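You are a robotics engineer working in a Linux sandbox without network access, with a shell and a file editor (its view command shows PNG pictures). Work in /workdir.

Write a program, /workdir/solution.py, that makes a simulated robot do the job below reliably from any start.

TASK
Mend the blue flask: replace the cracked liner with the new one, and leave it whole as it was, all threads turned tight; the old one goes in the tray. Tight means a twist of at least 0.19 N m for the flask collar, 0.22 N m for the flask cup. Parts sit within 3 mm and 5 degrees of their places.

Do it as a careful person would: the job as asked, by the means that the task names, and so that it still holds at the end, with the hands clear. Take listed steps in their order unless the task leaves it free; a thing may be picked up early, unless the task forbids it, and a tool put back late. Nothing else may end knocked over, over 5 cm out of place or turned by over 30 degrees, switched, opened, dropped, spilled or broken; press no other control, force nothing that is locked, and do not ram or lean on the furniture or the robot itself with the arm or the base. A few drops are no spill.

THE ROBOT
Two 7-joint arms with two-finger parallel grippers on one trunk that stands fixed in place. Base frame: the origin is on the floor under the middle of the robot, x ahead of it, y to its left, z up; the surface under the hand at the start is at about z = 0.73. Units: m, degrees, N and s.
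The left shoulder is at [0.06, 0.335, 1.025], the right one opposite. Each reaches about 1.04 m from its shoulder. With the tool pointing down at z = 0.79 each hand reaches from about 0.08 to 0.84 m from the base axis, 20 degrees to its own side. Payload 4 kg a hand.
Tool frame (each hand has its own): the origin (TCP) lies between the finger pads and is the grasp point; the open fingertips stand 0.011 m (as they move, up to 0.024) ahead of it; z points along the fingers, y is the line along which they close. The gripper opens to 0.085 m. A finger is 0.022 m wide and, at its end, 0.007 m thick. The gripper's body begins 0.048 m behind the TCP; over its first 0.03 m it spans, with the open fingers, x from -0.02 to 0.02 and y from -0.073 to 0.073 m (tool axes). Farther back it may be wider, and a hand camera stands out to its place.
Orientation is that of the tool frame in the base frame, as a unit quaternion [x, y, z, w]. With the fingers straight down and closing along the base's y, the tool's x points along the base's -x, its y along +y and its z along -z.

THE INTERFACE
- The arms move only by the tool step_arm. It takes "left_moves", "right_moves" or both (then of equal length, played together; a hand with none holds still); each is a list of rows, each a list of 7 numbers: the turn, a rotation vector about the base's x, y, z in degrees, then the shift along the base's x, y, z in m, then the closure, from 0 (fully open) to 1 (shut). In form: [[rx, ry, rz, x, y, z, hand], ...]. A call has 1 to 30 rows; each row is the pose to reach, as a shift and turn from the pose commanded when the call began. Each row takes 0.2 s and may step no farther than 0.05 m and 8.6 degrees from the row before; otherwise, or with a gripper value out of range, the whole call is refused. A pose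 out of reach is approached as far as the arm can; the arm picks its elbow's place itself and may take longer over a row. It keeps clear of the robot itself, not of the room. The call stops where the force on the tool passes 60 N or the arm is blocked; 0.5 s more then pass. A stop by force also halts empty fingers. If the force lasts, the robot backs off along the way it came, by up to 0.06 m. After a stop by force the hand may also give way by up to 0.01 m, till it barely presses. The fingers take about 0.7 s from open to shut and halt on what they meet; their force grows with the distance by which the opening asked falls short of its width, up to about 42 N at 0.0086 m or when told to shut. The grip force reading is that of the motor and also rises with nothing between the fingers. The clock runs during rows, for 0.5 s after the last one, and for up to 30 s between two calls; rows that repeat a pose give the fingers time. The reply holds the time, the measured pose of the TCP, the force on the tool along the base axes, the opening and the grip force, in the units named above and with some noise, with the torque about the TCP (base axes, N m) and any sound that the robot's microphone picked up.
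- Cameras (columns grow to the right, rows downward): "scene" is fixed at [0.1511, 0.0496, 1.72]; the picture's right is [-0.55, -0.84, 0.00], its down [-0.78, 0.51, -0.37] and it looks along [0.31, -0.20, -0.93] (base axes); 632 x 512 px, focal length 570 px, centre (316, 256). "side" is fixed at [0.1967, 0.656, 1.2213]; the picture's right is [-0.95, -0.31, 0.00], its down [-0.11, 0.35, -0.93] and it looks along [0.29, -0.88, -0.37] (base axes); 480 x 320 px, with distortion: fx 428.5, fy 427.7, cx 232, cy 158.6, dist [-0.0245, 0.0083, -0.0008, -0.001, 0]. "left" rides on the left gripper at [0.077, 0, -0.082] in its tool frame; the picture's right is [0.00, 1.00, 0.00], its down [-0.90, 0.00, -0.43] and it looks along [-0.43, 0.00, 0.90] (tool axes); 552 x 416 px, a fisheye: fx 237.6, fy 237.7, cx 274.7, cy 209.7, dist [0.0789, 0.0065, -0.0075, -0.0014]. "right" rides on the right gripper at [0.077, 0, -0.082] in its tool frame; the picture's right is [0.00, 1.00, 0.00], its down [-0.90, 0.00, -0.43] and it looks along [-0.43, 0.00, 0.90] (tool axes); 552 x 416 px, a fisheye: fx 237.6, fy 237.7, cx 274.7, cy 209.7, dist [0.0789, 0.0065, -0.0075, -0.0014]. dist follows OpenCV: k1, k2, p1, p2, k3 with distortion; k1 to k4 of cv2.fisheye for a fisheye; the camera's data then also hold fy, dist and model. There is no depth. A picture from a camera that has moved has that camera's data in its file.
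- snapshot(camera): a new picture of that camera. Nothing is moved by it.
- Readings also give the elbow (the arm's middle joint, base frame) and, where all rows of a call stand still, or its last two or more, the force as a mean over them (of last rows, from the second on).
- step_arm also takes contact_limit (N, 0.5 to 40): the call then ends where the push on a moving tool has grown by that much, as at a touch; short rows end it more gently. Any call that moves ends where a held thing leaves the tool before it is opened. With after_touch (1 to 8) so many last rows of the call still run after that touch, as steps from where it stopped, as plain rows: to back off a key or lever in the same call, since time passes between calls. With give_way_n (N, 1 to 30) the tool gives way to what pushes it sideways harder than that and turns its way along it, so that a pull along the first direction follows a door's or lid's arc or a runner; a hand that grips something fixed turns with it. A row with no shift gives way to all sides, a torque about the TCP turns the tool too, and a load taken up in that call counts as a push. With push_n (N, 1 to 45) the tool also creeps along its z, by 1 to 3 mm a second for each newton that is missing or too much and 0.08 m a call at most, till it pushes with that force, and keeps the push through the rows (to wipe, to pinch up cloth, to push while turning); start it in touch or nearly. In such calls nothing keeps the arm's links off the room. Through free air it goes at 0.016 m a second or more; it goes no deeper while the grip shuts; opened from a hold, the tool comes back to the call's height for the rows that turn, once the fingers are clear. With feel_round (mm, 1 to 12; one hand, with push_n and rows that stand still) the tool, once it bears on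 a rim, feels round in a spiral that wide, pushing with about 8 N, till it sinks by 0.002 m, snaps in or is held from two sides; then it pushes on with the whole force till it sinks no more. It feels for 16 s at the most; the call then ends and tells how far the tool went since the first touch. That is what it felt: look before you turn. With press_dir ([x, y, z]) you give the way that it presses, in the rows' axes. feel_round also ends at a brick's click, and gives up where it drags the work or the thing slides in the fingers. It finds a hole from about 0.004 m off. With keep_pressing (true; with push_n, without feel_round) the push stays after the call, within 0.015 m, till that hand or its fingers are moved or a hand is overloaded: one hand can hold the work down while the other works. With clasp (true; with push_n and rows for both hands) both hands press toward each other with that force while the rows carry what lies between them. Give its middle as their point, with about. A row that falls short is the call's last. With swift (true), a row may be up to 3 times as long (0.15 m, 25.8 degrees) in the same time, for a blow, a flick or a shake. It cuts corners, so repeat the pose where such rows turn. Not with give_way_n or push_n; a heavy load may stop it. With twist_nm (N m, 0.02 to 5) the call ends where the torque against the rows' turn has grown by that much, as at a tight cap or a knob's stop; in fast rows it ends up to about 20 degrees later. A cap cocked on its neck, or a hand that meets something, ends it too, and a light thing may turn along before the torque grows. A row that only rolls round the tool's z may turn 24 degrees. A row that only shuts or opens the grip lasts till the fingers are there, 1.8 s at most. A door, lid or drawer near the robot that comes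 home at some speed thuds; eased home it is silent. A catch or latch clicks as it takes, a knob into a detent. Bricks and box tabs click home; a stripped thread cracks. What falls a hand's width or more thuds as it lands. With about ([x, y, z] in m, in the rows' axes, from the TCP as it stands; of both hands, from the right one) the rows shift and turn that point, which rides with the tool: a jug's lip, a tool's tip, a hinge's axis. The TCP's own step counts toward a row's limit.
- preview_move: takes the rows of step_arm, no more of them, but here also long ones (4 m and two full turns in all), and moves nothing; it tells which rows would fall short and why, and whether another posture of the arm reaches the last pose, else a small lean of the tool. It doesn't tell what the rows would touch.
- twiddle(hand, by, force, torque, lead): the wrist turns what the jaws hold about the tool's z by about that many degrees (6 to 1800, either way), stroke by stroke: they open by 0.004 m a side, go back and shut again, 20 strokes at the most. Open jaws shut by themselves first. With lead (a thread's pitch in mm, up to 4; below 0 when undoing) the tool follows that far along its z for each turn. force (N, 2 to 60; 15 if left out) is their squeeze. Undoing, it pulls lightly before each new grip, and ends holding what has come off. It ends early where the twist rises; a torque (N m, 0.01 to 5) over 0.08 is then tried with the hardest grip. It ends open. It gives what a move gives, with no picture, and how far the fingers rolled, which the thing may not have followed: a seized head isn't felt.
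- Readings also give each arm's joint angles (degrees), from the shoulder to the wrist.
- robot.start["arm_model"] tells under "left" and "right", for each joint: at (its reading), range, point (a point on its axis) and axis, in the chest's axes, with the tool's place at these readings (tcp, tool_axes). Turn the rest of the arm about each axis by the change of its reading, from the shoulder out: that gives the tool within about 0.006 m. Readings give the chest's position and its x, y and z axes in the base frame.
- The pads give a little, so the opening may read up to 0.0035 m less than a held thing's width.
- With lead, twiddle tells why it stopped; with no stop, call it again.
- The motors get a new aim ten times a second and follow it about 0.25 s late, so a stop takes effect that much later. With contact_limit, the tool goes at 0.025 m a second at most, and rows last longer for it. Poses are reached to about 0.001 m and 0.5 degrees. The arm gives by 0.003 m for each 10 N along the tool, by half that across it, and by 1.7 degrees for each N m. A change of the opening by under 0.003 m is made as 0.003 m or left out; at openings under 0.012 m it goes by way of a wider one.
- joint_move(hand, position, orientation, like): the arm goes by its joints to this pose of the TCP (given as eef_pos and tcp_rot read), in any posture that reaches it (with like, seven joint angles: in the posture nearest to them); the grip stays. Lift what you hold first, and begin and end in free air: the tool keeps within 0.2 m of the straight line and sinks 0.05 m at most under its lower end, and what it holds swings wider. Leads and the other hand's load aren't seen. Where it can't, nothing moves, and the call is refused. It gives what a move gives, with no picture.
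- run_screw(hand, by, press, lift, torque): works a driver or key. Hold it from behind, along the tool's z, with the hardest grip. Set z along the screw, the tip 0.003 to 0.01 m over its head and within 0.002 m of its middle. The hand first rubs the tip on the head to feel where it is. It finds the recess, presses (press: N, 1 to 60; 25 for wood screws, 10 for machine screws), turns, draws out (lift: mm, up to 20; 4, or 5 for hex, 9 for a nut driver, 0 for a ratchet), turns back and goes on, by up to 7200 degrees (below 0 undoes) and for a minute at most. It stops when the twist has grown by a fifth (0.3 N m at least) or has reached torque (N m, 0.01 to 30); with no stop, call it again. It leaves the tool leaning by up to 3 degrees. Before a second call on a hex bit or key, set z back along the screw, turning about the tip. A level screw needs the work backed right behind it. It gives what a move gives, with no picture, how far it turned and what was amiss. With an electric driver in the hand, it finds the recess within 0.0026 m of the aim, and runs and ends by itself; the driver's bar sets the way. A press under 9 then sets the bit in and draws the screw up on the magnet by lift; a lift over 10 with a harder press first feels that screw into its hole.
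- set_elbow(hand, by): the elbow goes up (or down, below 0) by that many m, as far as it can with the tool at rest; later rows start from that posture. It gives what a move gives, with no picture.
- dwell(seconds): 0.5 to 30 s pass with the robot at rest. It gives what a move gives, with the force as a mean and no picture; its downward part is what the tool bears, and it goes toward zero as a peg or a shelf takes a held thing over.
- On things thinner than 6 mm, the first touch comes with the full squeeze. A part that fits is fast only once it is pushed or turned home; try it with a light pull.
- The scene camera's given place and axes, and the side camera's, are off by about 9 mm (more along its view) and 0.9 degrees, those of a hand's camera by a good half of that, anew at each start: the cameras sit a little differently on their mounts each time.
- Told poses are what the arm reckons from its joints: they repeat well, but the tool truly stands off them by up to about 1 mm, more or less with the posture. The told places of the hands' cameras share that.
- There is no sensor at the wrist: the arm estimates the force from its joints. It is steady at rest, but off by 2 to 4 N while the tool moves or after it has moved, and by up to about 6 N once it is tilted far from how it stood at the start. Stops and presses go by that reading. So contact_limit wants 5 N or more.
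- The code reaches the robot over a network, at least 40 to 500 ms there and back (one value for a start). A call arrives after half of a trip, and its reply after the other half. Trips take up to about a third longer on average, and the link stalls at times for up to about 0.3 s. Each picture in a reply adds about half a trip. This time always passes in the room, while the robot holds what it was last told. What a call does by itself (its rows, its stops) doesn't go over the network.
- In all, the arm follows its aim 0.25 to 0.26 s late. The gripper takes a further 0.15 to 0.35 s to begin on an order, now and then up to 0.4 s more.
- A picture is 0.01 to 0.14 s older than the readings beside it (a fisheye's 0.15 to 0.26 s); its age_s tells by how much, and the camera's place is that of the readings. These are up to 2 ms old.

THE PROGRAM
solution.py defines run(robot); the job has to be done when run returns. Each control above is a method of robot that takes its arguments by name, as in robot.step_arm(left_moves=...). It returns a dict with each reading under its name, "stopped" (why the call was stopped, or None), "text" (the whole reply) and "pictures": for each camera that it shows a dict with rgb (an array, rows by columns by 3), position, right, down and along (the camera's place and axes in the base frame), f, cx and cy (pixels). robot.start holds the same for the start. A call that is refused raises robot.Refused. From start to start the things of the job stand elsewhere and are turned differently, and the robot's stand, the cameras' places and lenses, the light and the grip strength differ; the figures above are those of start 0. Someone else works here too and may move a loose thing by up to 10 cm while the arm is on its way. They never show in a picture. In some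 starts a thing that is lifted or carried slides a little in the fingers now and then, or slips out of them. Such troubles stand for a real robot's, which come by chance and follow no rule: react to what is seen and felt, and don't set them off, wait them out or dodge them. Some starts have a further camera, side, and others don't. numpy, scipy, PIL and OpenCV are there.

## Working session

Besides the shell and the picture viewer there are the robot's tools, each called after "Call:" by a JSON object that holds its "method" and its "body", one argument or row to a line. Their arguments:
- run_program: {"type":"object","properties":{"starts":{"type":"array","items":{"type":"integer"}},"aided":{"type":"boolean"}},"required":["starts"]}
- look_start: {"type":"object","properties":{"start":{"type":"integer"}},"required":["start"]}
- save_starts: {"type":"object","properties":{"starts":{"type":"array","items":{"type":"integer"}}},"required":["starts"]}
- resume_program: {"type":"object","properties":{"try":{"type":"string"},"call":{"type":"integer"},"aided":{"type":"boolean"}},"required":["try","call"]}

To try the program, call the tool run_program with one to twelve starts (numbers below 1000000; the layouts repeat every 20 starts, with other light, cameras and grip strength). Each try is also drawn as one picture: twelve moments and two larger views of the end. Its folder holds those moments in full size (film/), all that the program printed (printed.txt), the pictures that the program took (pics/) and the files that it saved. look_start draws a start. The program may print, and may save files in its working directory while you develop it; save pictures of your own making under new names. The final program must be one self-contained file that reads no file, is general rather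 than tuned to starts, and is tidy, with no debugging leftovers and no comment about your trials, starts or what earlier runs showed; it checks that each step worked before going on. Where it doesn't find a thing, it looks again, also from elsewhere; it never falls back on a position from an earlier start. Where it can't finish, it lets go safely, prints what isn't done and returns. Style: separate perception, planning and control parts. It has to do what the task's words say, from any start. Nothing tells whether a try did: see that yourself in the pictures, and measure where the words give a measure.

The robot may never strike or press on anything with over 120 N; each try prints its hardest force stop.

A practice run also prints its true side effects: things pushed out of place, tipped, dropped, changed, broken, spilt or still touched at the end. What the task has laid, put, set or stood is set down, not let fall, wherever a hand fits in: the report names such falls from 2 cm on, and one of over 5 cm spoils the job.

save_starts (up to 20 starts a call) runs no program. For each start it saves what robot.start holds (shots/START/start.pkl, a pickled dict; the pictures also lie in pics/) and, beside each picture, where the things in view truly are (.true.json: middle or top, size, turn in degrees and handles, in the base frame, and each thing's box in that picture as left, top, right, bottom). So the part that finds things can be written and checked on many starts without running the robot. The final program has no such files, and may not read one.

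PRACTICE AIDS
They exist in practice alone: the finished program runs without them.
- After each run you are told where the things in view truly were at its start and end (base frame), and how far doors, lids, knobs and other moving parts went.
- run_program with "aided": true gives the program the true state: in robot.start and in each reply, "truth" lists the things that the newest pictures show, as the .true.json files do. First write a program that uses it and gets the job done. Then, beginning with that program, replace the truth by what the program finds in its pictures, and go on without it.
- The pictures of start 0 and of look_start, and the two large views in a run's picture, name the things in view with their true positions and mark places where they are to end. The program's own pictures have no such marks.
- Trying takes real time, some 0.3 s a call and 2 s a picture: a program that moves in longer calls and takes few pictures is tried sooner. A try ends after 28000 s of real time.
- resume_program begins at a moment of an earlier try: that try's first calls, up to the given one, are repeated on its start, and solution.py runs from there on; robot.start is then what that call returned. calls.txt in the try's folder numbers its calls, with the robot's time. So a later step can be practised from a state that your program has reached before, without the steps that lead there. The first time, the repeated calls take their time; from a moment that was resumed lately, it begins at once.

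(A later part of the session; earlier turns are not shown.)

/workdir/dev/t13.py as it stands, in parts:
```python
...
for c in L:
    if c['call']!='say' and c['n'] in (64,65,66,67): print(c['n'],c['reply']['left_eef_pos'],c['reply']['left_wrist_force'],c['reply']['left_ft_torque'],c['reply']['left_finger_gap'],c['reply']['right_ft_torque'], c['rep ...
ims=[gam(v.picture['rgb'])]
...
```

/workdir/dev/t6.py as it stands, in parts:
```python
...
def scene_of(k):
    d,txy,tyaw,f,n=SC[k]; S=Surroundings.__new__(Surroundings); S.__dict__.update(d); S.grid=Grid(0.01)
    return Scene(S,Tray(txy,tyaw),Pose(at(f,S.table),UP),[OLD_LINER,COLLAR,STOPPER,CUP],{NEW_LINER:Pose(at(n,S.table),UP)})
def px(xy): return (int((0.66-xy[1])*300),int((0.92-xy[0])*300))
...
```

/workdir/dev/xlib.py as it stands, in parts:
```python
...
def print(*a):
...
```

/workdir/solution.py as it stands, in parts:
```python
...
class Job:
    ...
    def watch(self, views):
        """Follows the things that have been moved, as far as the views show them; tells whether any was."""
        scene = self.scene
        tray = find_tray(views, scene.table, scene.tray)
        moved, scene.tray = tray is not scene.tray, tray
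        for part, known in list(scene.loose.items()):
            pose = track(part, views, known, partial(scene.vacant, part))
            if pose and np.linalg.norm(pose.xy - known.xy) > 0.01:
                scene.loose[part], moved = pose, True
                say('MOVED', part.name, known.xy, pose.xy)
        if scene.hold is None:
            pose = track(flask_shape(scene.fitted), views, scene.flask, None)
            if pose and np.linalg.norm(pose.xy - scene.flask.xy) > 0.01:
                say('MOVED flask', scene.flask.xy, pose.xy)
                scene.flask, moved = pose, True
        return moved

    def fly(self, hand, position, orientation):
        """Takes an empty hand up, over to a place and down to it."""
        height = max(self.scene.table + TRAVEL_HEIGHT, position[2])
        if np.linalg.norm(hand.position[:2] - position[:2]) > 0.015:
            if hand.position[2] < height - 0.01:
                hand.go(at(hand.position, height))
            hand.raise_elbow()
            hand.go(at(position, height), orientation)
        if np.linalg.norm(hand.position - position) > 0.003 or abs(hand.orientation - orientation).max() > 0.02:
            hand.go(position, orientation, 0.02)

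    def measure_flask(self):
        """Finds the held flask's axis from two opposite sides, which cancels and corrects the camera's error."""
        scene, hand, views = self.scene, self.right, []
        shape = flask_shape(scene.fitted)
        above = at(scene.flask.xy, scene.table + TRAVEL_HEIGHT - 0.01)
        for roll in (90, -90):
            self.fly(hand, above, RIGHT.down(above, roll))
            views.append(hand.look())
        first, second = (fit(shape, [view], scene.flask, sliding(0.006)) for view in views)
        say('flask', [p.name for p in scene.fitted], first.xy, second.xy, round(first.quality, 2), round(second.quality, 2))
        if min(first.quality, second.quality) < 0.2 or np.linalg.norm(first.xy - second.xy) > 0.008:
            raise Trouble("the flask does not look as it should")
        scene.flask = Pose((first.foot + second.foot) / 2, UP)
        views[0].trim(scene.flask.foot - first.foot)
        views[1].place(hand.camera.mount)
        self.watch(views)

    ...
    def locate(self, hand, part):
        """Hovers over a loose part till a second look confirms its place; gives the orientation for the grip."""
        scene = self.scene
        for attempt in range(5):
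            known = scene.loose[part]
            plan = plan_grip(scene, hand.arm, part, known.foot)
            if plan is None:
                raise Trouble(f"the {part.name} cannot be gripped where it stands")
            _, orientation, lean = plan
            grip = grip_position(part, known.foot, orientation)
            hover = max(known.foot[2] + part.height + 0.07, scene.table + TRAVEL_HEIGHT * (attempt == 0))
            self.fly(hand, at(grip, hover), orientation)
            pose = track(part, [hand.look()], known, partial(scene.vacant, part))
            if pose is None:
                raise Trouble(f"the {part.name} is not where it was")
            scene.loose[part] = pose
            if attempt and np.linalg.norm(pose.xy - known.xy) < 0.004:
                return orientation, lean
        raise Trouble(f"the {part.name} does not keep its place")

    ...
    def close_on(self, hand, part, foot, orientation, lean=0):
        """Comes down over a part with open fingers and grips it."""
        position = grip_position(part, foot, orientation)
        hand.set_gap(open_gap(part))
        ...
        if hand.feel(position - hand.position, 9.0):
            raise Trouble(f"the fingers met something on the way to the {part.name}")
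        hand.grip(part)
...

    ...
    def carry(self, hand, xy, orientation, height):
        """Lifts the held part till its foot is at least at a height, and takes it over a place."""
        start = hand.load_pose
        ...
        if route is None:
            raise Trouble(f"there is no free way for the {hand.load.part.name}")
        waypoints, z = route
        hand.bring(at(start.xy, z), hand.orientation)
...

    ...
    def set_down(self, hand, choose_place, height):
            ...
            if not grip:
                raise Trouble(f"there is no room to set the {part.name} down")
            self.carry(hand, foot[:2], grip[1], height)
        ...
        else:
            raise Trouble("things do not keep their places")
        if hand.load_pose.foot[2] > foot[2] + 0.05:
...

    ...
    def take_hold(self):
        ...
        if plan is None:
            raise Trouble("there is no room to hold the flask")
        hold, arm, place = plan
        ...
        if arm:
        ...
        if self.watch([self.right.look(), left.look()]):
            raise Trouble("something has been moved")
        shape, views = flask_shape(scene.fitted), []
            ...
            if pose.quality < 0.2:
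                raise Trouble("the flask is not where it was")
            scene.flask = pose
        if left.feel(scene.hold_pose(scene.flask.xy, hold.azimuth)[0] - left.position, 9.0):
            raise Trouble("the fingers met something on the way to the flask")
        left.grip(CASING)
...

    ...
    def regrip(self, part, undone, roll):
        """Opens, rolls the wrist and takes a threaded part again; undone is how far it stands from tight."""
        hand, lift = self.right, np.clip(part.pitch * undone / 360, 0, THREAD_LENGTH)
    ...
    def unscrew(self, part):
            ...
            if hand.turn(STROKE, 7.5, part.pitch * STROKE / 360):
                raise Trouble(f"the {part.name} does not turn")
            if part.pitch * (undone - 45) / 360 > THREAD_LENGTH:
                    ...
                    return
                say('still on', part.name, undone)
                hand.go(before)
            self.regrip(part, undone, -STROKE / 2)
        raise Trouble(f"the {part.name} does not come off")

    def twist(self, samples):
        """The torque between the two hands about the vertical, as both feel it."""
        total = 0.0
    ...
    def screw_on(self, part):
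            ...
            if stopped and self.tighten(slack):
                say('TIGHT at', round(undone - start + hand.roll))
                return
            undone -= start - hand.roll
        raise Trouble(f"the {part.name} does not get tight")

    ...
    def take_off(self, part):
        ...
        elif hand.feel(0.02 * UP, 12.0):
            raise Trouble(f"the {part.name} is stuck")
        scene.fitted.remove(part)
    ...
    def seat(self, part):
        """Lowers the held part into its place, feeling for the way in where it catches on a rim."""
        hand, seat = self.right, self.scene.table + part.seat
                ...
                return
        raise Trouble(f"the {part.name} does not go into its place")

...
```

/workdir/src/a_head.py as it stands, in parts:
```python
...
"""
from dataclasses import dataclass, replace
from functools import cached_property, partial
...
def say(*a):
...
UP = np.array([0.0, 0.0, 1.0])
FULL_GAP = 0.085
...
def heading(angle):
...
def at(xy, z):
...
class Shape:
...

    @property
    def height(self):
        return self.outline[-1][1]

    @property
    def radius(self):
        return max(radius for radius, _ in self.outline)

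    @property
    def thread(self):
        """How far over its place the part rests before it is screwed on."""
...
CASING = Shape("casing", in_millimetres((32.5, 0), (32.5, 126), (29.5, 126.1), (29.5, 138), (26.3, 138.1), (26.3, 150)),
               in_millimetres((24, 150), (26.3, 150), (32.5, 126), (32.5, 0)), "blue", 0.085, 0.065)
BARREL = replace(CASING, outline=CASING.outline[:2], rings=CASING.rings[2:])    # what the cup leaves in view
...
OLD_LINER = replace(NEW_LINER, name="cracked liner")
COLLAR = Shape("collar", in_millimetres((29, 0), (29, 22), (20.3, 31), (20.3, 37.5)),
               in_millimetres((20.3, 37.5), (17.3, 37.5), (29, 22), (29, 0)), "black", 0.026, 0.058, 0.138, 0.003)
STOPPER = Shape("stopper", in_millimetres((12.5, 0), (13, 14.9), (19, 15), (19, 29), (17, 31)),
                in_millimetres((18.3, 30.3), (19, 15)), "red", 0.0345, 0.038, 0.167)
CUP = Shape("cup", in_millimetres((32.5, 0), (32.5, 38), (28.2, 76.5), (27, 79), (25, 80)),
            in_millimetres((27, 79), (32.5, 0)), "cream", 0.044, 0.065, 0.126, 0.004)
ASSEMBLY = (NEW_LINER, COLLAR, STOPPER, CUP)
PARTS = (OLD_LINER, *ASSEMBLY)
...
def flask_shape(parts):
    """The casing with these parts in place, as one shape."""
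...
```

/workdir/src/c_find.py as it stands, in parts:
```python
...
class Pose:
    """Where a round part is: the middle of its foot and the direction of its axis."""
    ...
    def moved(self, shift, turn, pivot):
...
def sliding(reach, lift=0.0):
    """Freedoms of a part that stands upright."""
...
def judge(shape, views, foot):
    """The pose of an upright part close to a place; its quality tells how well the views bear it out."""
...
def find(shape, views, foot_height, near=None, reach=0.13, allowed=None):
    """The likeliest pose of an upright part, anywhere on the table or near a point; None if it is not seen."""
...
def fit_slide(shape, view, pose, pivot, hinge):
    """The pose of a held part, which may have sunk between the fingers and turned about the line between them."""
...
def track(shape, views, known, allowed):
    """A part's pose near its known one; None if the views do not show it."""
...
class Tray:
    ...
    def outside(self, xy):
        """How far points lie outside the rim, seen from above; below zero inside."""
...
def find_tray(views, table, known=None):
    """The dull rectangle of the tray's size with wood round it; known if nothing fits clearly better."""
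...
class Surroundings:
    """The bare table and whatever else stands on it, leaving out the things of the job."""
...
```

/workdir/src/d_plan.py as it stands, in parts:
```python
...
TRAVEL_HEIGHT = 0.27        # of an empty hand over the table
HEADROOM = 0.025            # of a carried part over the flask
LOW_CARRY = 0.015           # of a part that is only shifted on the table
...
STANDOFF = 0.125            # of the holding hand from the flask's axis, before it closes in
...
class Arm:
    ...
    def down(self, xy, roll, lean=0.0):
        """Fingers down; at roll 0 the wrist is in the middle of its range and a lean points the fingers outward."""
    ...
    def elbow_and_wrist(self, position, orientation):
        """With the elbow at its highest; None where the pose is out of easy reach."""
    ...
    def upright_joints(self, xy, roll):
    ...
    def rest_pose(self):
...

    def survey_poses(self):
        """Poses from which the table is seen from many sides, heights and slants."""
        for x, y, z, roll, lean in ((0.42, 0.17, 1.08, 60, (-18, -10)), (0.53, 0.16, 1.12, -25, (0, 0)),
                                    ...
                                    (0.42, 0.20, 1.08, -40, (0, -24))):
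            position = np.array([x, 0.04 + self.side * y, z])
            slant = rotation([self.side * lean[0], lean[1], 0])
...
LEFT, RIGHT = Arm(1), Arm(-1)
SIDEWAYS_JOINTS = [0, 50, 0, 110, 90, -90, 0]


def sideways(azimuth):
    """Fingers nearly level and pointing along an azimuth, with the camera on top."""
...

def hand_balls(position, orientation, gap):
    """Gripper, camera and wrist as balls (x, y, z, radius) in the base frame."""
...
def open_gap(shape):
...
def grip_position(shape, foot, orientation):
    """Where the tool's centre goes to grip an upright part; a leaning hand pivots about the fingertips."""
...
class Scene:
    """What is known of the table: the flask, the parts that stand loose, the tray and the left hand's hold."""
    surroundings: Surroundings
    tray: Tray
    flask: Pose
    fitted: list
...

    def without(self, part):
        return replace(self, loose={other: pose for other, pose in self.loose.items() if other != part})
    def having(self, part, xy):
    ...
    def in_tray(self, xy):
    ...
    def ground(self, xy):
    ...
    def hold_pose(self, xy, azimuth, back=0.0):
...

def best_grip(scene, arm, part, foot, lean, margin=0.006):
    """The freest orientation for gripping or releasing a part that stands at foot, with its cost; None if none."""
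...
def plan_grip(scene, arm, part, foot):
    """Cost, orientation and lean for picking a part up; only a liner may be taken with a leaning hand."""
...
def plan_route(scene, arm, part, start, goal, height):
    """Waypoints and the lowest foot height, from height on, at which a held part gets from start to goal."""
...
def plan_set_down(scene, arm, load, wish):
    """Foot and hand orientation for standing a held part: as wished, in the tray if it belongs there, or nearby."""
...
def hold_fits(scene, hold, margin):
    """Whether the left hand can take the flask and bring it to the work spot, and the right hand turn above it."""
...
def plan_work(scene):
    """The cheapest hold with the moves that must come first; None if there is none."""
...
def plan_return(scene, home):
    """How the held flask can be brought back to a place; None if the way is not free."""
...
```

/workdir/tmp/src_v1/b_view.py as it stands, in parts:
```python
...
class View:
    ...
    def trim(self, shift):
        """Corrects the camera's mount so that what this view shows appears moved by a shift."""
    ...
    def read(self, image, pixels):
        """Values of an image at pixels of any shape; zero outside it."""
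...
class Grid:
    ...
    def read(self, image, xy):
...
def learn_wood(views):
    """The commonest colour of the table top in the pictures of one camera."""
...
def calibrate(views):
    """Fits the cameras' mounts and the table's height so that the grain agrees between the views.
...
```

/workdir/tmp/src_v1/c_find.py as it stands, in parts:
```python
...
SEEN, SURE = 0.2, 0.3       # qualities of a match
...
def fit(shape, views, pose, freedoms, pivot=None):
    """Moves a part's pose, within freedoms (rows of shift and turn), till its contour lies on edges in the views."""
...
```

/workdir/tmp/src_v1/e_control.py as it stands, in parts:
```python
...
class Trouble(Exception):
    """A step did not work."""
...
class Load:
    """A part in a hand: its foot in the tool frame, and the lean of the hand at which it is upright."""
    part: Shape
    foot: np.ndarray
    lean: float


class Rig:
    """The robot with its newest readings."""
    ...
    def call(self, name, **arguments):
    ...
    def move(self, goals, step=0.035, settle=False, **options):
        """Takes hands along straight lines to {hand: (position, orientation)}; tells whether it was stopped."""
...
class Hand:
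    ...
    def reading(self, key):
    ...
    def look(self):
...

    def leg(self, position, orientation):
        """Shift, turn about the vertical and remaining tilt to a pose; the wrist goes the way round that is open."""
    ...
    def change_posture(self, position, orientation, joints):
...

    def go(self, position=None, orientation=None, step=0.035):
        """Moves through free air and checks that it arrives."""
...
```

```bash
cd /workdir && python - <<'EOF'
def sub(p,a,b):
    s=open(p).read(); assert s.count(a)==1,(p,a,s.count(a)); open(p,'w').write(s.replace(a,b))
E='src/e_control.py'
sub(E,'''    """A part in a hand: its foot in the tool frame, and the lean of the hand at which it is upright."""
    part: Shape
    foot: np.ndarray
    lean: float
''','''    """A part in a hand, with its pose in the tool frame and the pose that the hand's camera last made of it."""
    part: Shape
    pose: Pose
    seen: Pose = None

    @property
    def lean(self):
        """Of the hand, when the part is upright."""
        return np.degrees(np.arctan2(self.pose.axis[0], -self.pose.axis[2]))
''')
s=open(E).read()
a=s.index('    def go(self')
s=s[:a]+'''    def go(self, position, orientation=None, step=0.035):
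        """Moves through free air and checks that it arrives."""
        orientation = self.orientation if orientation is None else orientation
        stopped = self.rig.move({self: (position, orientation)}, step, settle=True)
        self.check_load()
        if stopped:
            raise Trouble(f"the {self.name} hand was stopped: {self.rig.readings['stopped']}")
        if np.linalg.norm(self.position - position) > 0.006:
            raise Trouble(f"the {self.name} hand fell short of a pose")

    def feel(self, shift, force):
        """Moves slowly by a shift, or till it touches something; tells whether it did."""
        touched = self.rig.move({self: (self.position + shift, self.orientation)}, 0.004, contact_limit=force)
        self.check_load()
        return touched

    def feel_round(self, width):
        """Presses on and searches in a small spiral for the way down."""
        self.rows([(0, 0)] * 2, push_n=8, feel_round=1000 * width)

    def rows(self, rows, **options):
        """Plays rows of turn about the vertical and rise; tells whether it was stopped."""
        moves = [[0.0, 0.0, float(turn), 0.0, 0.0, float(rise), self.closure] for turn, rise in rows]
        return bool(self.rig.call("step_arm", **{self.name + "_moves": moves}, **options)["stopped"])

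    def turn(self, angle, pace, rise=0.0, **options):
        """Rolls about the vertical by pace degrees a row; tells whether it was stopped."""
        count = int(np.ceil(abs(angle) / pace))
        return self.rows(np.outer(np.arange(1, count + 1) / count, (angle, rise)), **options)

    def raise_elbow(self):
        """Brings the elbow back up, where it stays clear of what stands beside the robot."""
        highest = self.arm.elbow_and_wrist(self.position, self.orientation)
        if highest and np.linalg.norm(highest[0] - self.reading("elbow")) > 0.07:
            self.rig.call("set_elbow", hand=self.name, by=float(highest[0][2] - self.reading("elbow")[2]))

    # ---- the fingers and what they hold

    def set_gap(self, gap):
        closure = float(np.clip(1 - gap / FULL_GAP, 0.0, 1.0))
        if closure != self.closure:
            self.closure, self.load = closure, None
            self.rows([(0, 0)])

    def grip(self, part, foot):
        """Shuts the fingers, which centres it between them, on a part that stands upright at foot."""
        self.set_gap(0.0)
        if not self.spans(part):
            raise Trouble(f"the {self.name} hand did not get hold of the {part.name}")
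        pose = self.in_tool(Pose(foot, UP))
        self.load = Load(part, Pose(pose.foot * (1, 0, 1), pose.axis))

    def spans(self, part):
        return -0.005 < self.gap - part.width < 0.003

    def check_load(self):
        if self.load and not self.spans(self.load.part):
            part, self.load = self.load.part, None
            raise Trouble(f"the {part.name} has slipped out of the {self.name} hand")

    def in_tool(self, pose):
        return Pose((pose.foot - self.position) @ self.orientation, pose.axis @ self.orientation)

    def in_base(self, pose):
        return Pose(self.position + self.orientation @ pose.foot, self.orientation @ pose.axis)

    @property
    def load_pose(self):
        return self.in_base(self.load.pose)

    def note_load(self):
        """Notes how the camera shows the freshly gripped part, so that a later slide can be told."""
        view, part = self.look(), self.load.part
        pose = fit(part, [view], self.load_pose, sliding(0.004, 0.003))
        self.load.seen = self.in_tool(fit_slide(part, view, pose, self.position, self.orientation[:, 1]))
        say('note', part.name, self.load.seen.foot - self.load.pose.foot, self.load.seen.axis, round(pose.quality, 2))

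    def follow_load(self, view):
        """Corrects the held part's pose if it has slid between the fingers; gives how far it sank and turned."""
        load, before = self.load, self.in_base(self.load.seen)
        now = fit_slide(load.part, view, before, self.position, self.orientation[:, 1])
        turn = np.degrees(np.cross(before.axis, now.axis))
        shift = now.foot - before.moved(0.0, turn, self.position).foot
        say('slide', load.part.name, round(-shift[2] * 1000, 1), round(turn @ self.orientation[:, 1], 1), round(now.quality, 2))
        turn, shift = turn * (np.linalg.norm(turn) > 3.5), shift * (shift[2] < -0.003)
        load.pose, load.seen = (self.in_tool(pose.moved(shift, turn, self.position)) for pose in (self.load_pose, before))
        return -shift[2], np.linalg.norm(turn)

    def bring(self, foot, orientation, step=0.025):
        """Moves so that the foot of the held part comes to a place."""
        self.go(foot - orientation @ self.load.pose.foot, orientation, step)

    def lower(self, floor):
        """Lowers the held part till it bears on something; gives how far its foot then is over a floor."""
        for _ in range(2):
            self.feel((floor - 0.012 - self.load_pose.foot[2]) * UP, 6.0)
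            if self.load_pose.foot[2] < floor + 0.003:
                break
        return self.load_pose.foot[2] - floor
'''
open(E,'w').write(s)
sub(E,'''    @property
    def gap(self):''','''    @property
    def roll(self):
        return self.arm.roll(self.position, self.orientation)

    @property
    def points_down(self):
        return self.orientation[2, 2] < -0.5

    @property
    def gap(self):''')
sub(E,'''    def leg(self''','''    # ---- the arm

    def leg(self''')
sub('src/d_plan.py','''    def survey_poses(self):
        """Poses from which the table is seen from many sides, heights and slants."""''','''    def survey_poses(self, attempt):
        """Poses from which the table is seen from many sides, heights and slants, other ones at each attempt."""
        aside = 0.025 * heading(135 * attempt) * (attempt > 0)''')
sub('src/d_plan.py','''position = np.array([x, 0.04 + self.side * y, z])''','''position = at(aside + (x, 0.04 + self.side * y), z)''')
EOF
cat > src/f_job.py <<'EOF'


# ======================================================================================
# The job
# ======================================================================================

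ATTEMPTS = 10
STROKE = 210.0              # of the wrist when it turns a thread
TIGHT, FIRM = 0.45, 0.75    # N m, with a wide margin over what either thread needs


class Job:
    """Works step by step from what is known of the scene; after a trouble it clears its hands and looks anew."""

    def __init__(self, robot):
        self.rig = Rig(robot)
        self.left, self.right = self.rig.left, self.rig.right
        self.scene = None
        self.home = None            # where the flask belongs
        self.secured = 0            # how many parts of the assembly are checked to be in place
        self.stowed = False         # whether the old liner is checked to be in the tray

    # ---- looking

    def tour(self, attempt):
        """Pictures of the table from many sides, taken with both hands."""
        hands, views = (self.left, self.right), []
        for hand in hands:
            position, roll = hand.position + 0.02 * UP, -100 * hand.arm.side
            hand.change_posture(position, hand.arm.down(position, roll), hand.arm.upright_joints(position, roll))
        for poses in zip(*(hand.arm.survey_poses(attempt) for hand in hands)):
            self.rig.move(dict(zip(hands, poses)), settle=True)
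            views += [hand.look() for hand in hands]
        self.rig.move({hand: hand.arm.rest_pose() for hand in hands})
        return views

    def survey(self, attempt):
        views = self.tour(attempt)
        if self.scene is None:
            for hand in (self.left, self.right):
                hand.camera.wood = learn_wood([view for view in views if view.camera is hand.camera])
            table, patches = calibrate(views)
            say('cal', table, self.left.camera.mount, self.left.camera.wood, self.right.camera.mount, self.right.camera.wood)
            if patches < 200:
                raise Trouble("the table top is not seen well enough")
            scene = read_scene(views, table, [OLD_LINER, COLLAR, STOPPER, CUP], {})
        else:
            scene = read_scene(views, self.scene.table, self.scene.fitted, self.scene.loose)
        if scene is None:
            raise Trouble("the flask or the tray is not found")
        self.scene, self.stowed = scene, False
        say('scene', [p.name for p in scene.fitted], scene.flask.xy, {p.name: q.xy for p, q in scene.loose.items()})

    def watch(self, views):
        """Follows the things that have been moved, as far as the views show them; tells whether any was."""
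        scene = self.scene
        tray = find_tray(views, scene.table, scene.tray)
        moved, scene.tray = tray is not scene.tray, tray
        for part, known in list(scene.loose.items()):
            pose = track(part, views, known, partial(scene.vacant, part))
            if pose and np.linalg.norm(pose.xy - known.xy) > 0.01:
                scene.loose[part], moved = pose, True
                say('MOVED', part.name, known.xy, pose.xy)
        if scene.hold is None:
            pose = track(flask_shape(scene.fitted), views, scene.flask, None)
            if pose and np.linalg.norm(pose.xy - scene.flask.xy) > 0.01:
                say('MOVED flask', scene.flask.xy, pose.xy)
                scene.flask, moved = pose, True
        return moved

    def fly(self, hand, position, orientation):
        """Takes an empty hand up, over to a place and down to it."""
        height = max(self.scene.table + TRAVEL_HEIGHT, position[2])
        if np.linalg.norm(hand.position[:2] - position[:2]) > 0.015:
            if hand.position[2] < height - 0.01:
                hand.go(at(hand.position, height))
            hand.raise_elbow()
            hand.go(at(position, height), orientation)
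        if np.linalg.norm(hand.position - position) > 0.003 or abs(hand.orientation - orientation).max() > 0.02:
            hand.go(position, orientation, 0.02)

    def check_hold(self):
        """Makes sure that the flask still stands upright in the left hand; gives that hand's view."""
        view = self.left.look()
        if self.left.follow_load(view)[1]:
            raise Trouble("the flask has tilted in the left hand")
        return view

    def measure_flask(self):
        """Finds the held flask's axis from two opposite sides, which cancels and corrects the camera's error."""
        scene, hand, views = self.scene, self.right, []
        shape = flask_shape(scene.fitted)
        above = at(scene.flask.xy, scene.table + TRAVEL_HEIGHT - 0.01)
        for roll in (90, -90):
            self.fly(hand, above, RIGHT.down(above, roll))
            views.append(hand.look())
        side_view = self.check_hold()
        first, second = (fit(shape, [view], scene.flask, sliding(0.006)) for view in views)
        say('flask', [p.name for p in scene.fitted], first.xy, second.xy, round(first.quality, 2), round(second.quality, 2))
        if min(first.quality, second.quality) < SEEN or np.linalg.norm(first.xy - second.xy) > 0.008:
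            raise Trouble("the flask does not look as it should")
        scene.flask = Pose((first.foot + second.foot) / 2, UP)
        views[0].trim(scene.flask.foot - first.foot)
        views[1].place(hand.camera.mount)
        if not scene.fitted:
            side_view.trim(scene.flask.foot - fit(CASING, [side_view], scene.flask, sliding(0.005, 0.004)).foot)
            self.left.note_load()
        self.watch(views)

    def seen_at(self, part, lift):
        """Whether the holding hand's camera shows a threaded part at a lift over its place on the flask."""
        seat = self.scene.flask.foot + part.seat * UP
        pose = fit(part, [self.left.look()], Pose(seat + 0.007 * UP, UP), sliding(0.002, 0.010))
        say('height', part.name, pose.foot - seat, round(pose.quality, 2))
        return pose.quality > 0.18 and pose.foot[2] - seat[2] < lift + 0.0025

    def locate(self, hand, part):
        """Hovers over a loose part till a second look confirms its place; gives the orientation for the grip."""
        scene = self.scene
        if part not in scene.loose:
            raise Trouble(f"the {part.name} is not found")
        for attempt in range(5):
            known = scene.loose[part]
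            plan = plan_grip(scene, hand.arm, part, known.foot)
            if plan is None:
                raise Trouble(f"the {part.name} cannot be gripped where it stands")
            orientation = plan[1]
            hover = max(known.foot[2] + part.height + 0.07, scene.table + TRAVEL_HEIGHT * (attempt == 0))
            self.fly(hand, at(grip_position(part, known.foot, orientation), hover), orientation)
            pose = track(part, [hand.look()], known, partial(scene.vacant, part))
            if pose is None:
                raise Trouble(f"the {part.name} is not where it was")
            scene.loose[part] = Pose(scene.ground(pose.xy), UP)
            if attempt and np.linalg.norm(pose.xy - known.xy) < 0.004:
                return orientation
        raise Trouble(f"the {part.name} does not keep its place")

    # ---- moving parts

    def close_on(self, hand, part, foot, orientation):
        """Comes down over a part with open fingers and grips it."""
        position = grip_position(part, foot, orientation)
        hand.set_gap(open_gap(part))
        hand.go(at(position, foot[2] + part.height + 0.03), orientation, 0.02)
        if hand.feel(position - hand.position, 9.0):
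            raise Trouble(f"the fingers met something on the way to the {part.name}")
        hand.grip(part, foot)

    def pick_up(self, hand, part):
        orientation = self.locate(hand, part)
        self.close_on(hand, part, self.scene.loose[part].foot, orientation)
        del self.scene.loose[part]
        hand.note_load()

    def carry(self, hand, xy, orientation, height):
        """Lifts the held part till its foot is at least at a height, and takes it over a place."""
        start = hand.load_pose
        route = plan_route(self.scene, hand.arm, hand.load.part, start.xy, xy, height)
        if route is None:
            raise Trouble(f"there is no free way for the {hand.load.part.name}")
        waypoints, z = route
        hand.bring(at(start.xy, z), hand.orientation, 0.02)
        hand.raise_elbow()
        for point in waypoints[:-1]:
            hand.bring(at(point, z), hand.arm.down(point, hand.roll, hand.load.lean))
        hand.bring(at(xy, z), orientation)

    def let_go(self, hand):
        if hand.load:
            hand.set_gap(open_gap(hand.load.part))
        hand.go(at(hand.position, max(self.scene.table + TRAVEL_HEIGHT, hand.position[2] + 0.04)))

    def set_down(self, hand, wish=None):
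        """Carries the held part to a place that is seen to be free, low if one is wished, and stands it there."""
        scene, part = self.scene, hand.load.part
        height = scene.over_flask if wish is None else hand.load_pose.foot[2] + LOW_CARRY
        for _ in range(5):
            plan = plan_set_down(scene, hand.arm, hand.load, wish)
            if plan is None:
                raise Trouble(f"there is no room to set the {part.name} down")
            foot, orientation = plan
            self.carry(hand, foot[:2], orientation, height)
            view = hand.look()
            if self.watch([view]):
                wish = None
            elif not hand.follow_load(view)[1]:
                break
        else:
            raise Trouble("things do not keep their places")
        if hand.load_pose.foot[2] > foot[2] + 0.05:
            hand.bring(foot + 0.04 * UP, orientation, 0.02)
        above = hand.lower(foot[2])
        say('down', part.name, hand.load_pose.foot - foot)
        if abs(above) > 0.016:
            raise Trouble(f"something is in the way of the {part.name}")
        scene.loose[part] = Pose(at(hand.load_pose.xy, foot[2]), UP)
        self.let_go(hand)

    # ---- holding the flask

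    def take_hold(self):
        scene, left = self.scene, self.left
        plan = plan_work(scene)
        if plan is None:
            raise Trouble("there is no room to hold the flask")
        hold, moves = plan
        say('hold', hold, [(part.name, arm.side, place) for part, arm, place in moves])
        for part, arm, place in moves:
            hand = left if arm is LEFT else self.right
            self.pick_up(hand, part)
            self.set_down(hand, place)
            hand.go(*arm.rest_pose())
            hand.set_gap(FULL_GAP)
        left.change_posture(*SIDEWAYS_REST, SIDEWAYS_JOINTS)
        position, orientation = scene.hold_pose(scene.flask.xy, hold.azimuth, STANDOFF)
        left.go(at(position, scene.table + TRAVEL_HEIGHT), orientation)
        start = scene.flask.xy
        if self.watch([self.right.look(), left.look()]) or not hold_fits(scene, hold, 0.0):
            raise Trouble("something has been moved")
        scene.hold = hold
        self.grasp_flask((STANDOFF, STANDOFF / 2))
        if self.home is None:
            self.home = start
        if hold.lift:
            self.shift_flask(hold)

    def grasp_flask(self, stations):
        """Looks at the flask from stations on the way in, and closes the left hand round it."""
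        scene, left, views = self.scene, self.left, []
        for back in stations:
            left.go(*scene.hold_pose(scene.flask.xy, scene.hold.azimuth, back), step=0.025)
            views.append(left.look())
            pose = fit(flask_shape(scene.fitted), views, scene.flask, sliding(0.005 if back else 0.012))
            say('side', pose.foot - scene.flask.foot, round(pose.quality, 2))
            if pose.quality < SEEN:
                raise Trouble("the flask is not where it was")
            scene.flask = pose
        if left.feel(scene.hold_pose(scene.flask.xy, scene.hold.azimuth)[0] - left.position, 9.0):
            raise Trouble("the fingers met something on the way to the flask")
        left.grip(BARREL, scene.flask.foot)
        left.note_load()

    def shift_flask(self, way):
        """Carries the flask to a spot, lets it find its feet and grips it anew."""
        scene, left = self.scene, self.left
        for xy in (scene.flask.xy, way.spot):
            left.bring(at(xy, scene.table + way.lift), left.orientation, 0.015)
        above = left.lower(scene.table)
        say('shift', above)
        scene.flask = Pose(at(left.load_pose.xy, scene.table), UP)
        left.set_gap(FULL_GAP)
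        self.grasp_flask((0.0,))

    def release_flask(self):
        """Opens the left hand, draws it back from the flask and raises it."""
        scene, left = self.scene, self.left
        if left.load and left.load_pose.foot[2] > scene.table + 0.005:
            left.lower(scene.table)
            scene.flask = Pose(at(left.load_pose.xy, scene.table), UP)
        left.set_gap(FULL_GAP)
        ahead = at(heading(scene.hold.azimuth), 0.0)
        back = np.clip(STANDOFF - (scene.flask.foot - left.position) @ ahead, 0.0, STANDOFF)
        left.go(left.position - back * ahead, step=0.02)
        scene.hold = None
        left.go(at(left.position, scene.table + TRAVEL_HEIGHT))

    def put_flask_back(self):
        """Brings the flask back to its place, if it was shifted and the way is free, and lets go of it."""
        scene = self.scene
        self.right.go(*RIGHT.rest_pose())
        if np.linalg.norm(scene.flask.xy - self.home) > 0.02:
            way = plan_return(scene, self.home)
            if way:
                self.shift_flask(way)
        self.release_flask()
        self.home = None

    # ---- threads

    def regrip(self, part, undone, roll):
        """Opens, rolls the wrist and takes a threaded part again; undone is how far it stands from tight."""
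        hand = self.right
        foot = self.scene.flask.foot + (part.seat + np.clip(part.pitch * undone / 360, 0, part.thread)) * UP
        hand.set_gap(open_gap(part))
        if hand.orientation[2, 2] < -0.999 and abs(roll - hand.roll) > 30:
            hand.turn(roll - hand.roll, 18)
        hand.go(foot + part.grip_height * UP, RIGHT.down(foot, roll))
        hand.grip(part, foot)

    def unscrew(self, part):
        """Turns a part stroke by stroke till a light pull lifts it."""
        hand = self.right
        for undone in STROKE * np.arange(1, 9):
            if hand.turn(STROKE, 7.5, part.pitch * STROKE / 360):
                raise Trouble(f"the {part.name} does not turn")
            if part.pitch * (undone - 45) / 360 > part.thread:
                before = hand.position
                if self.pull_free(7.0):
                    return
                say('still on', part.name, undone)
                hand.go(before)
            self.regrip(part, undone, -STROKE / 2)
        raise Trouble(f"the {part.name} does not come off")

    def twist(self, samples):
        """The torque between the two hands about the vertical, as both feel it."""
        total = 0.0
        for sample in range(samples):
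            if sample:
                self.rig.call("dwell", seconds=0.5)
            total += self.right.reading("ft_torque")[2] - self.left.reading("ft_torque")[2]
        return total / (2 * samples)

    def tighten(self, slack, undone):
        """Turns on in small steps; tells whether it is tight, which takes a firmer twist short of the thread's end."""
        start = self.right.roll
        for _ in range(14):
            self.right.turn(-1.5, 1.5)
            say('tight', round(self.right.roll, 1), round(self.twist(1) - slack, 2))
            needed = TIGHT if start - self.right.roll > undone + 5 else FIRM
            if self.twist(1) - slack > needed and self.twist(4) - slack > TIGHT:
                return True
        return False

    def screw_on(self, part):
        hand = self.right
        undone = 360 * part.thread / part.pitch
        self.regrip(part, undone, STROKE / 2)
        slack = self.twist(4)
        for _ in range(16):
            if hand.roll < 20 - STROKE / 2:
                self.regrip(part, undone, STROKE / 2)
            start, room = hand.roll, hand.roll + STROKE / 2
            angle, pace = (undone - 40, 7.2) if undone > 60 else (75, 2.5)
            stopped = hand.turn(-min(angle, room), pace, push_n=5, twist_nm=0.32)
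            say('screw', part.name, stopped, round(undone - start + hand.roll), hand.position, round(slack, 2))
            if stopped and self.tighten(slack, undone - start + hand.roll):
                say('TIGHT at', round(undone - start + hand.roll))
                return
            undone -= start - hand.roll
        raise Trouble(f"the {part.name} does not get tight")

    # ---- taking apart and putting together

    def pull_free(self, force):
        """Tries the gripped part with a light pull; tells whether it came off the flask."""
        hand, part = self.right, self.right.load.part
        hand.note_load()
        self.scene.fitted.remove(part)
        if hand.feel(0.012 * UP, force):
            self.scene.fitted.append(part)
            return False
        return True

    def take_off(self, part):
        scene, hand = self.scene, self.right
        self.measure_flask()
        foot = scene.flask.foot + part.seat * UP
        self.close_on(hand, part, foot, RIGHT.down(foot, -STROKE / 2 if part.pitch else -90))
        if part.pitch:
            self.unscrew(part)
        elif not self.pull_free(15.0):
            raise Trouble(f"the {part.name} is stuck")
        self.set_down(hand)

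    def seat(self, part):
        """Lowers the held part into its place, feeling for the way in where it catches on a rim."""
        hand = self.right
        for attempt in range(3):
            if attempt:
                hand.feel_round(0.002 + 0.002 * attempt)
            above = hand.lower(self.scene.table + part.seat + part.thread)
            say('seat', part.name, round(above, 4), hand.load_pose.xy - self.scene.flask.xy)
            if above < (0.003 if part.pitch else 0.011):
                return
            if part.pitch and above < 0.02 and self.seen_at(part, part.thread):
                return
        raise Trouble(f"the {part.name} does not go into its place")

    def put_on(self, part):
        scene, hand = self.scene, self.right
        self.measure_flask()
        self.pick_up(hand, part)
        orientation = RIGHT.down(scene.flask.xy, STROKE / 2 if part.pitch else 0, hand.load.lean)
        self.carry(hand, scene.flask.xy, orientation, scene.over_flask)
        sunk, turned = hand.follow_load(hand.look())
        if turned or sunk > 0.008:
            self.set_down(hand)
            return
        self.check_hold()
        self.seat(part)
        scene.fitted.append(part)
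        if part.pitch:
            self.screw_on(part)
        self.let_go(hand)
        if part.pitch and not self.seen_at(part, 0.0):
            raise Trouble(f"the {part.name} has not gone all the way down")
        self.secured += 1

    def stow_old_liner(self):
        """Sees that the old liner stands in the tray, and takes it there if it does not."""
        scene, hand = self.scene, self.right
        self.locate(hand, OLD_LINER)
        self.watch([hand.look()])
        self.stowed = scene.tray.outside(scene.loose[OLD_LINER].xy) < -0.02
        if self.stowed:
            self.let_go(hand)
        else:
            self.pick_up(hand, OLD_LINER)
            self.set_down(hand)

    # ---- the whole

    def next_step(self):
        """What is to be done next; None once the job is done."""
        scene, whole = self.scene, self.secured == len(ASSEMBLY)
        if OLD_LINER in scene.loose and not scene.in_tray(scene.loose[OLD_LINER].xy):
            return self.stow_old_liner
        if whole and not self.stowed:
            return self.stow_old_liner
        if whole and self.home is None:
            return None
        if scene.hold is None:
            return self.take_hold
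        if whole:
            return self.put_flask_back
        if len(scene.fitted) > self.secured:
            return partial(self.take_off, scene.fitted[-1])
        return partial(self.put_on, ASSEMBLY[self.secured])

    def clear_hands(self):
        """Stands down what is carried, lets go of the flask and brings both hands up to rest."""
        scene = self.scene
        for hand in (self.right, self.left):
            if hand.points_down:
                if hand.load and hand.load.part not in scene.fitted:
                    self.set_down(hand)
                elif hand.closure == 1.0 and not hand.load:
                    hand.set_gap(min(hand.gap + 0.02, FULL_GAP))
                self.let_go(hand)
                hand.go(*hand.arm.rest_pose())
                hand.set_gap(FULL_GAP)
            else:
                if scene.hold:
                    self.release_flask()
                hand.go(*SIDEWAYS_REST)

    def give_up(self):
        """Lets go of everything as gently as it can, and tells what is not done."""
        scene = self.scene
        for hand in (self.right, self.left) if scene else ():
            with suppress(Trouble):
                if hand.points_down and hand.load and hand.load.part not in scene.fitted:
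                    hand.lower(scene.table)
                    self.let_go(hand)
        with suppress(Trouble):
            if scene:
                self.clear_hands()
        for part in ASSEMBLY[self.secured:]:
            print(f"Not done: the {part.name} is not known to be in place on the flask.")
        if not self.stowed:
            print("Not done: the cracked liner is not known to be in the tray.")

    def mend(self):
        for attempt in range(ATTEMPTS):
            try:
                if self.scene:
                    self.clear_hands()
                self.survey(attempt)
                for _ in range(30):
                    step = self.next_step()
                    if step is None:
                        print("Done: the flask is mended and the cracked liner is in the tray.")
                        return
                    step()
            except Trouble as trouble:
                print(f"Trouble: {trouble}.")
                say('TROUBLE', trouble)
        self.give_up()


def run(robot):
    Job(robot).mend()
EOF
python - <<'EOF'
def sub(p,a,b):
    s=open(p).read(); assert s.count(a)==1,(p,a,s.count(a)); open(p,'w').write(s.replace(a,b))
D='/workdir/src/d_plan.py'
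sub('/workdir/src/a_head.py',"from dataclasses","from contextlib import suppress\nfrom dataclasses")
sub(D,"SIDEWAYS_JOINTS = [0, 50, 0, 110, 90, -90, 0]\n","")
sub(D,'''def hand_balls''','''SIDEWAYS_REST = np.array([0.42, 0.22, 1.10]), sideways(-80)
SIDEWAYS_JOINTS = [0, 50, 0, 110, 90, -90, 0]


def hand_balls''')
sub(D,'''    def without(self''','''    @property
    def over_flask(self):
        return self.table + flask_shape(self.fitted).height + HEADROOM

    def without(self''')
sub(D,'''def best_grip(''','''def read_scene(views, table, fitted, loose):
    """The scene that the views show, given what was last on the flask and on the table; None if it is not seen."""
    missing = [part for part in PARTS if part not in fitted and part not in loose]
    options = [(fitted, fitted)] + [(fitted + [part], fitted + [replace(part, seat=part.seat + part.thread)])
                                    for part in missing if part.seat == ASSEMBLY[min(len(fitted), 3)].seat]
    flasks = [(find(flask_shape(shown), views, table), parts) for parts, shown in options]
    flask, fitted = max(flasks, key=lambda found: found[0].quality if found[0] else 0.0)
    tray = find_tray(views, table)
    if flask is None or tray is None:
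        return None
    scene = Scene(None, table, tray, flask, list(fitted), {})
    for part, known in loose.items():
        pose = judge(part, views, known.foot)
        if pose.quality > SEEN:
            scene = scene.having(part, pose.xy)
    for part in PARTS:
        if part not in scene.fitted and part not in scene.loose:
            pose = find(part, views, table, allowed=partial(scene.vacant, part))
            scene = scene.having(part, pose.xy) if pose else scene
    spots = [pose.xy for pose in (flask, *scene.loose.values())]
    return replace(scene, surroundings=Surroundings(views, table, tray, spots))


def best_grip(''')
sub(D,'''    surroundings: Surroundings
    tray: Tray''','''    surroundings: Surroundings
    table: float
    tray: Tray''')
sub(D,'''    @property
    def table(self):
        return self.surroundings.table

''','')
EOF
sed -i 's/return Scene(S,Tray/return Scene(S,S.table,Tray/' dev/t6.py; dev/mk.sh
```

```text
(no output)
```

Call:
{"method": "run_program", "body": {
  "starts": [139,157],
  "aided": true
}}

```text
start 139: the program ran to its end; ended at 782 s after 365 calls; force stops 0; side effects: none; picture: runs/020_start139/film.png
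truly, at the start (base frame, m): flask casing middle [0.485, -0.035, 0.805], turned -116.0 degrees; new liner middle [0.466, 0.122, 0.817], turned 170.0 degrees; flask cup middle [0.485, -0.035, 0.896], turned -116.0 degrees; tray top [0.415, -0.19, 0.734], turned -90.0 degrees; tray middle [0.415, -0.19, 0.745], turned -90.0 degrees; leaflet middle [0.673, -0.087, 0.863], turned -92.0 degrees
truly, at the end (base frame, m): flask casing middle [0.485, -0.035, 0.805], turned -118.0 degrees; new liner middle [0.485, -0.035, 0.825], turned 142.0 degrees; flask cup middle [0.485, -0.035, 0.896], turned 1.0 degrees; cracked liner middle [0.414, -0.192, 0.821], turned -39.0 degrees; leaflet middle [0.673, -0.087, 0.863], turned -92.0 degrees; tray middle [0.415, -0.19, 0.745], turned -90.0 degrees; lemon box middle [0.465, 0.405, 0.739], turned -4.0 degrees
truly, parts that move: teal mailer right inner wall turns from 90 (shut) to 0 (open) degrees: -0 at the start, -0 to -0 on the way, -0 at the end; teal mailer right wall top turns from 90 (shut) to 0 (open) degrees: -0 at the start, -0 to -0 on the way, -0 at the end
Done: the flask is mended and the cracked liner is in the tray.

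start 157: the program ran to its end; ended at 748 s after 432 calls; force stops 0; side effects: none; picture: runs/020_start157/film.png
truly, at the start (base frame, m): flask casing middle [0.594, 0.086, 0.805], turned -73.0 degrees; new liner middle [0.478, 0.119, 0.817], turned 102.0 degrees; flask cup middle [0.594, 0.086, 0.896], turned -73.0 degrees; tray top [0.515, -0.19, 0.734], turned -90.0 degrees; lemon box middle [0.565, 0.405, 0.739], turned -4.0 degrees; tray middle [0.515, -0.19, 0.745], turned -90.0 degrees
truly, at the end (base frame, m): flask casing middle [0.592, 0.085, 0.805], turned -82.0 degrees; new liner middle [0.592, 0.085, 0.825], turned 72.0 degrees; flask cup middle [0.592, 0.085, 0.896], turned 11.0 degrees; cracked liner middle [0.517, -0.193, 0.821], turned 92.0 degrees; tray top [0.515, -0.19, 0.734], turned -90.0 degrees; lemon box middle [0.565, 0.405, 0.739], turned -4.0 degrees; leaflet middle [0.844, -0.02, 0.863], turned -82.0 degrees; lime box middle [0.585, 0.485, 0.739], turned 3.0 degrees; tray middle [0.515, -0.19, 0.745], turned -90.0 degrees; teal mailer right inner wall middle [0.445, 0.508, 0.731], turned to -0.0 degrees (shut 90.0, open 0.0)
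truly, parts that move: teal mailer right inner wall turns from 90 (shut) to 0 (open) degrees: -0 at the start, -0 to -0 on the way, -0 at the end; teal mailer right wall top turns from 90 (shut) to 0 (open) degrees: -0 at the start, -0 to -0 on the way, -0 at the end; teal mailer right back ear turns from 90 (shut) to 0 (open) degrees: 0 at the start, 0 to 0 on the way, 0 at the end; teal mailer right outer wall turns from 90 (shut) to 0 (open) degrees: -0 at the start, -0 to -0 on the way, -0 at the end; teal mailer right front ear turns from 90 (shut) to 0 (open) degrees: -0 at the start, -0 to -0 on the way, -0 at the end
Done: the flask is mended and the cracked liner is in the tray.
```

```bash
cd /workdir; ls; ls runs | tail -20; wc -l src/*.py; cat dev/mk.sh
```

```text
dev
pics
runs
shots
solution.py
src
start0
tmp
018_start130
018_start131
018_start132
018_start133
018_start134
018_start135
019_start136
019_start137
019_start138
019_start139
019_start140
019_start141
019_start145
019_start148
019_start149
019_start156
019_start157
019_start158
020_start139
020_start157
  131 src/a_head.py
  224 src/b_view.py
  253 src/c_find.py
  413 src/d_plan.py
  208 src/e_control.py
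  483 src/f_job.py
 1712 total
#!/bin/bash
# mk.sh [experiment]: development build with the logging hook
cd /workdir; cat src/*.py "$@" dev/hook.py > solution.py; python -c "import solution"
```

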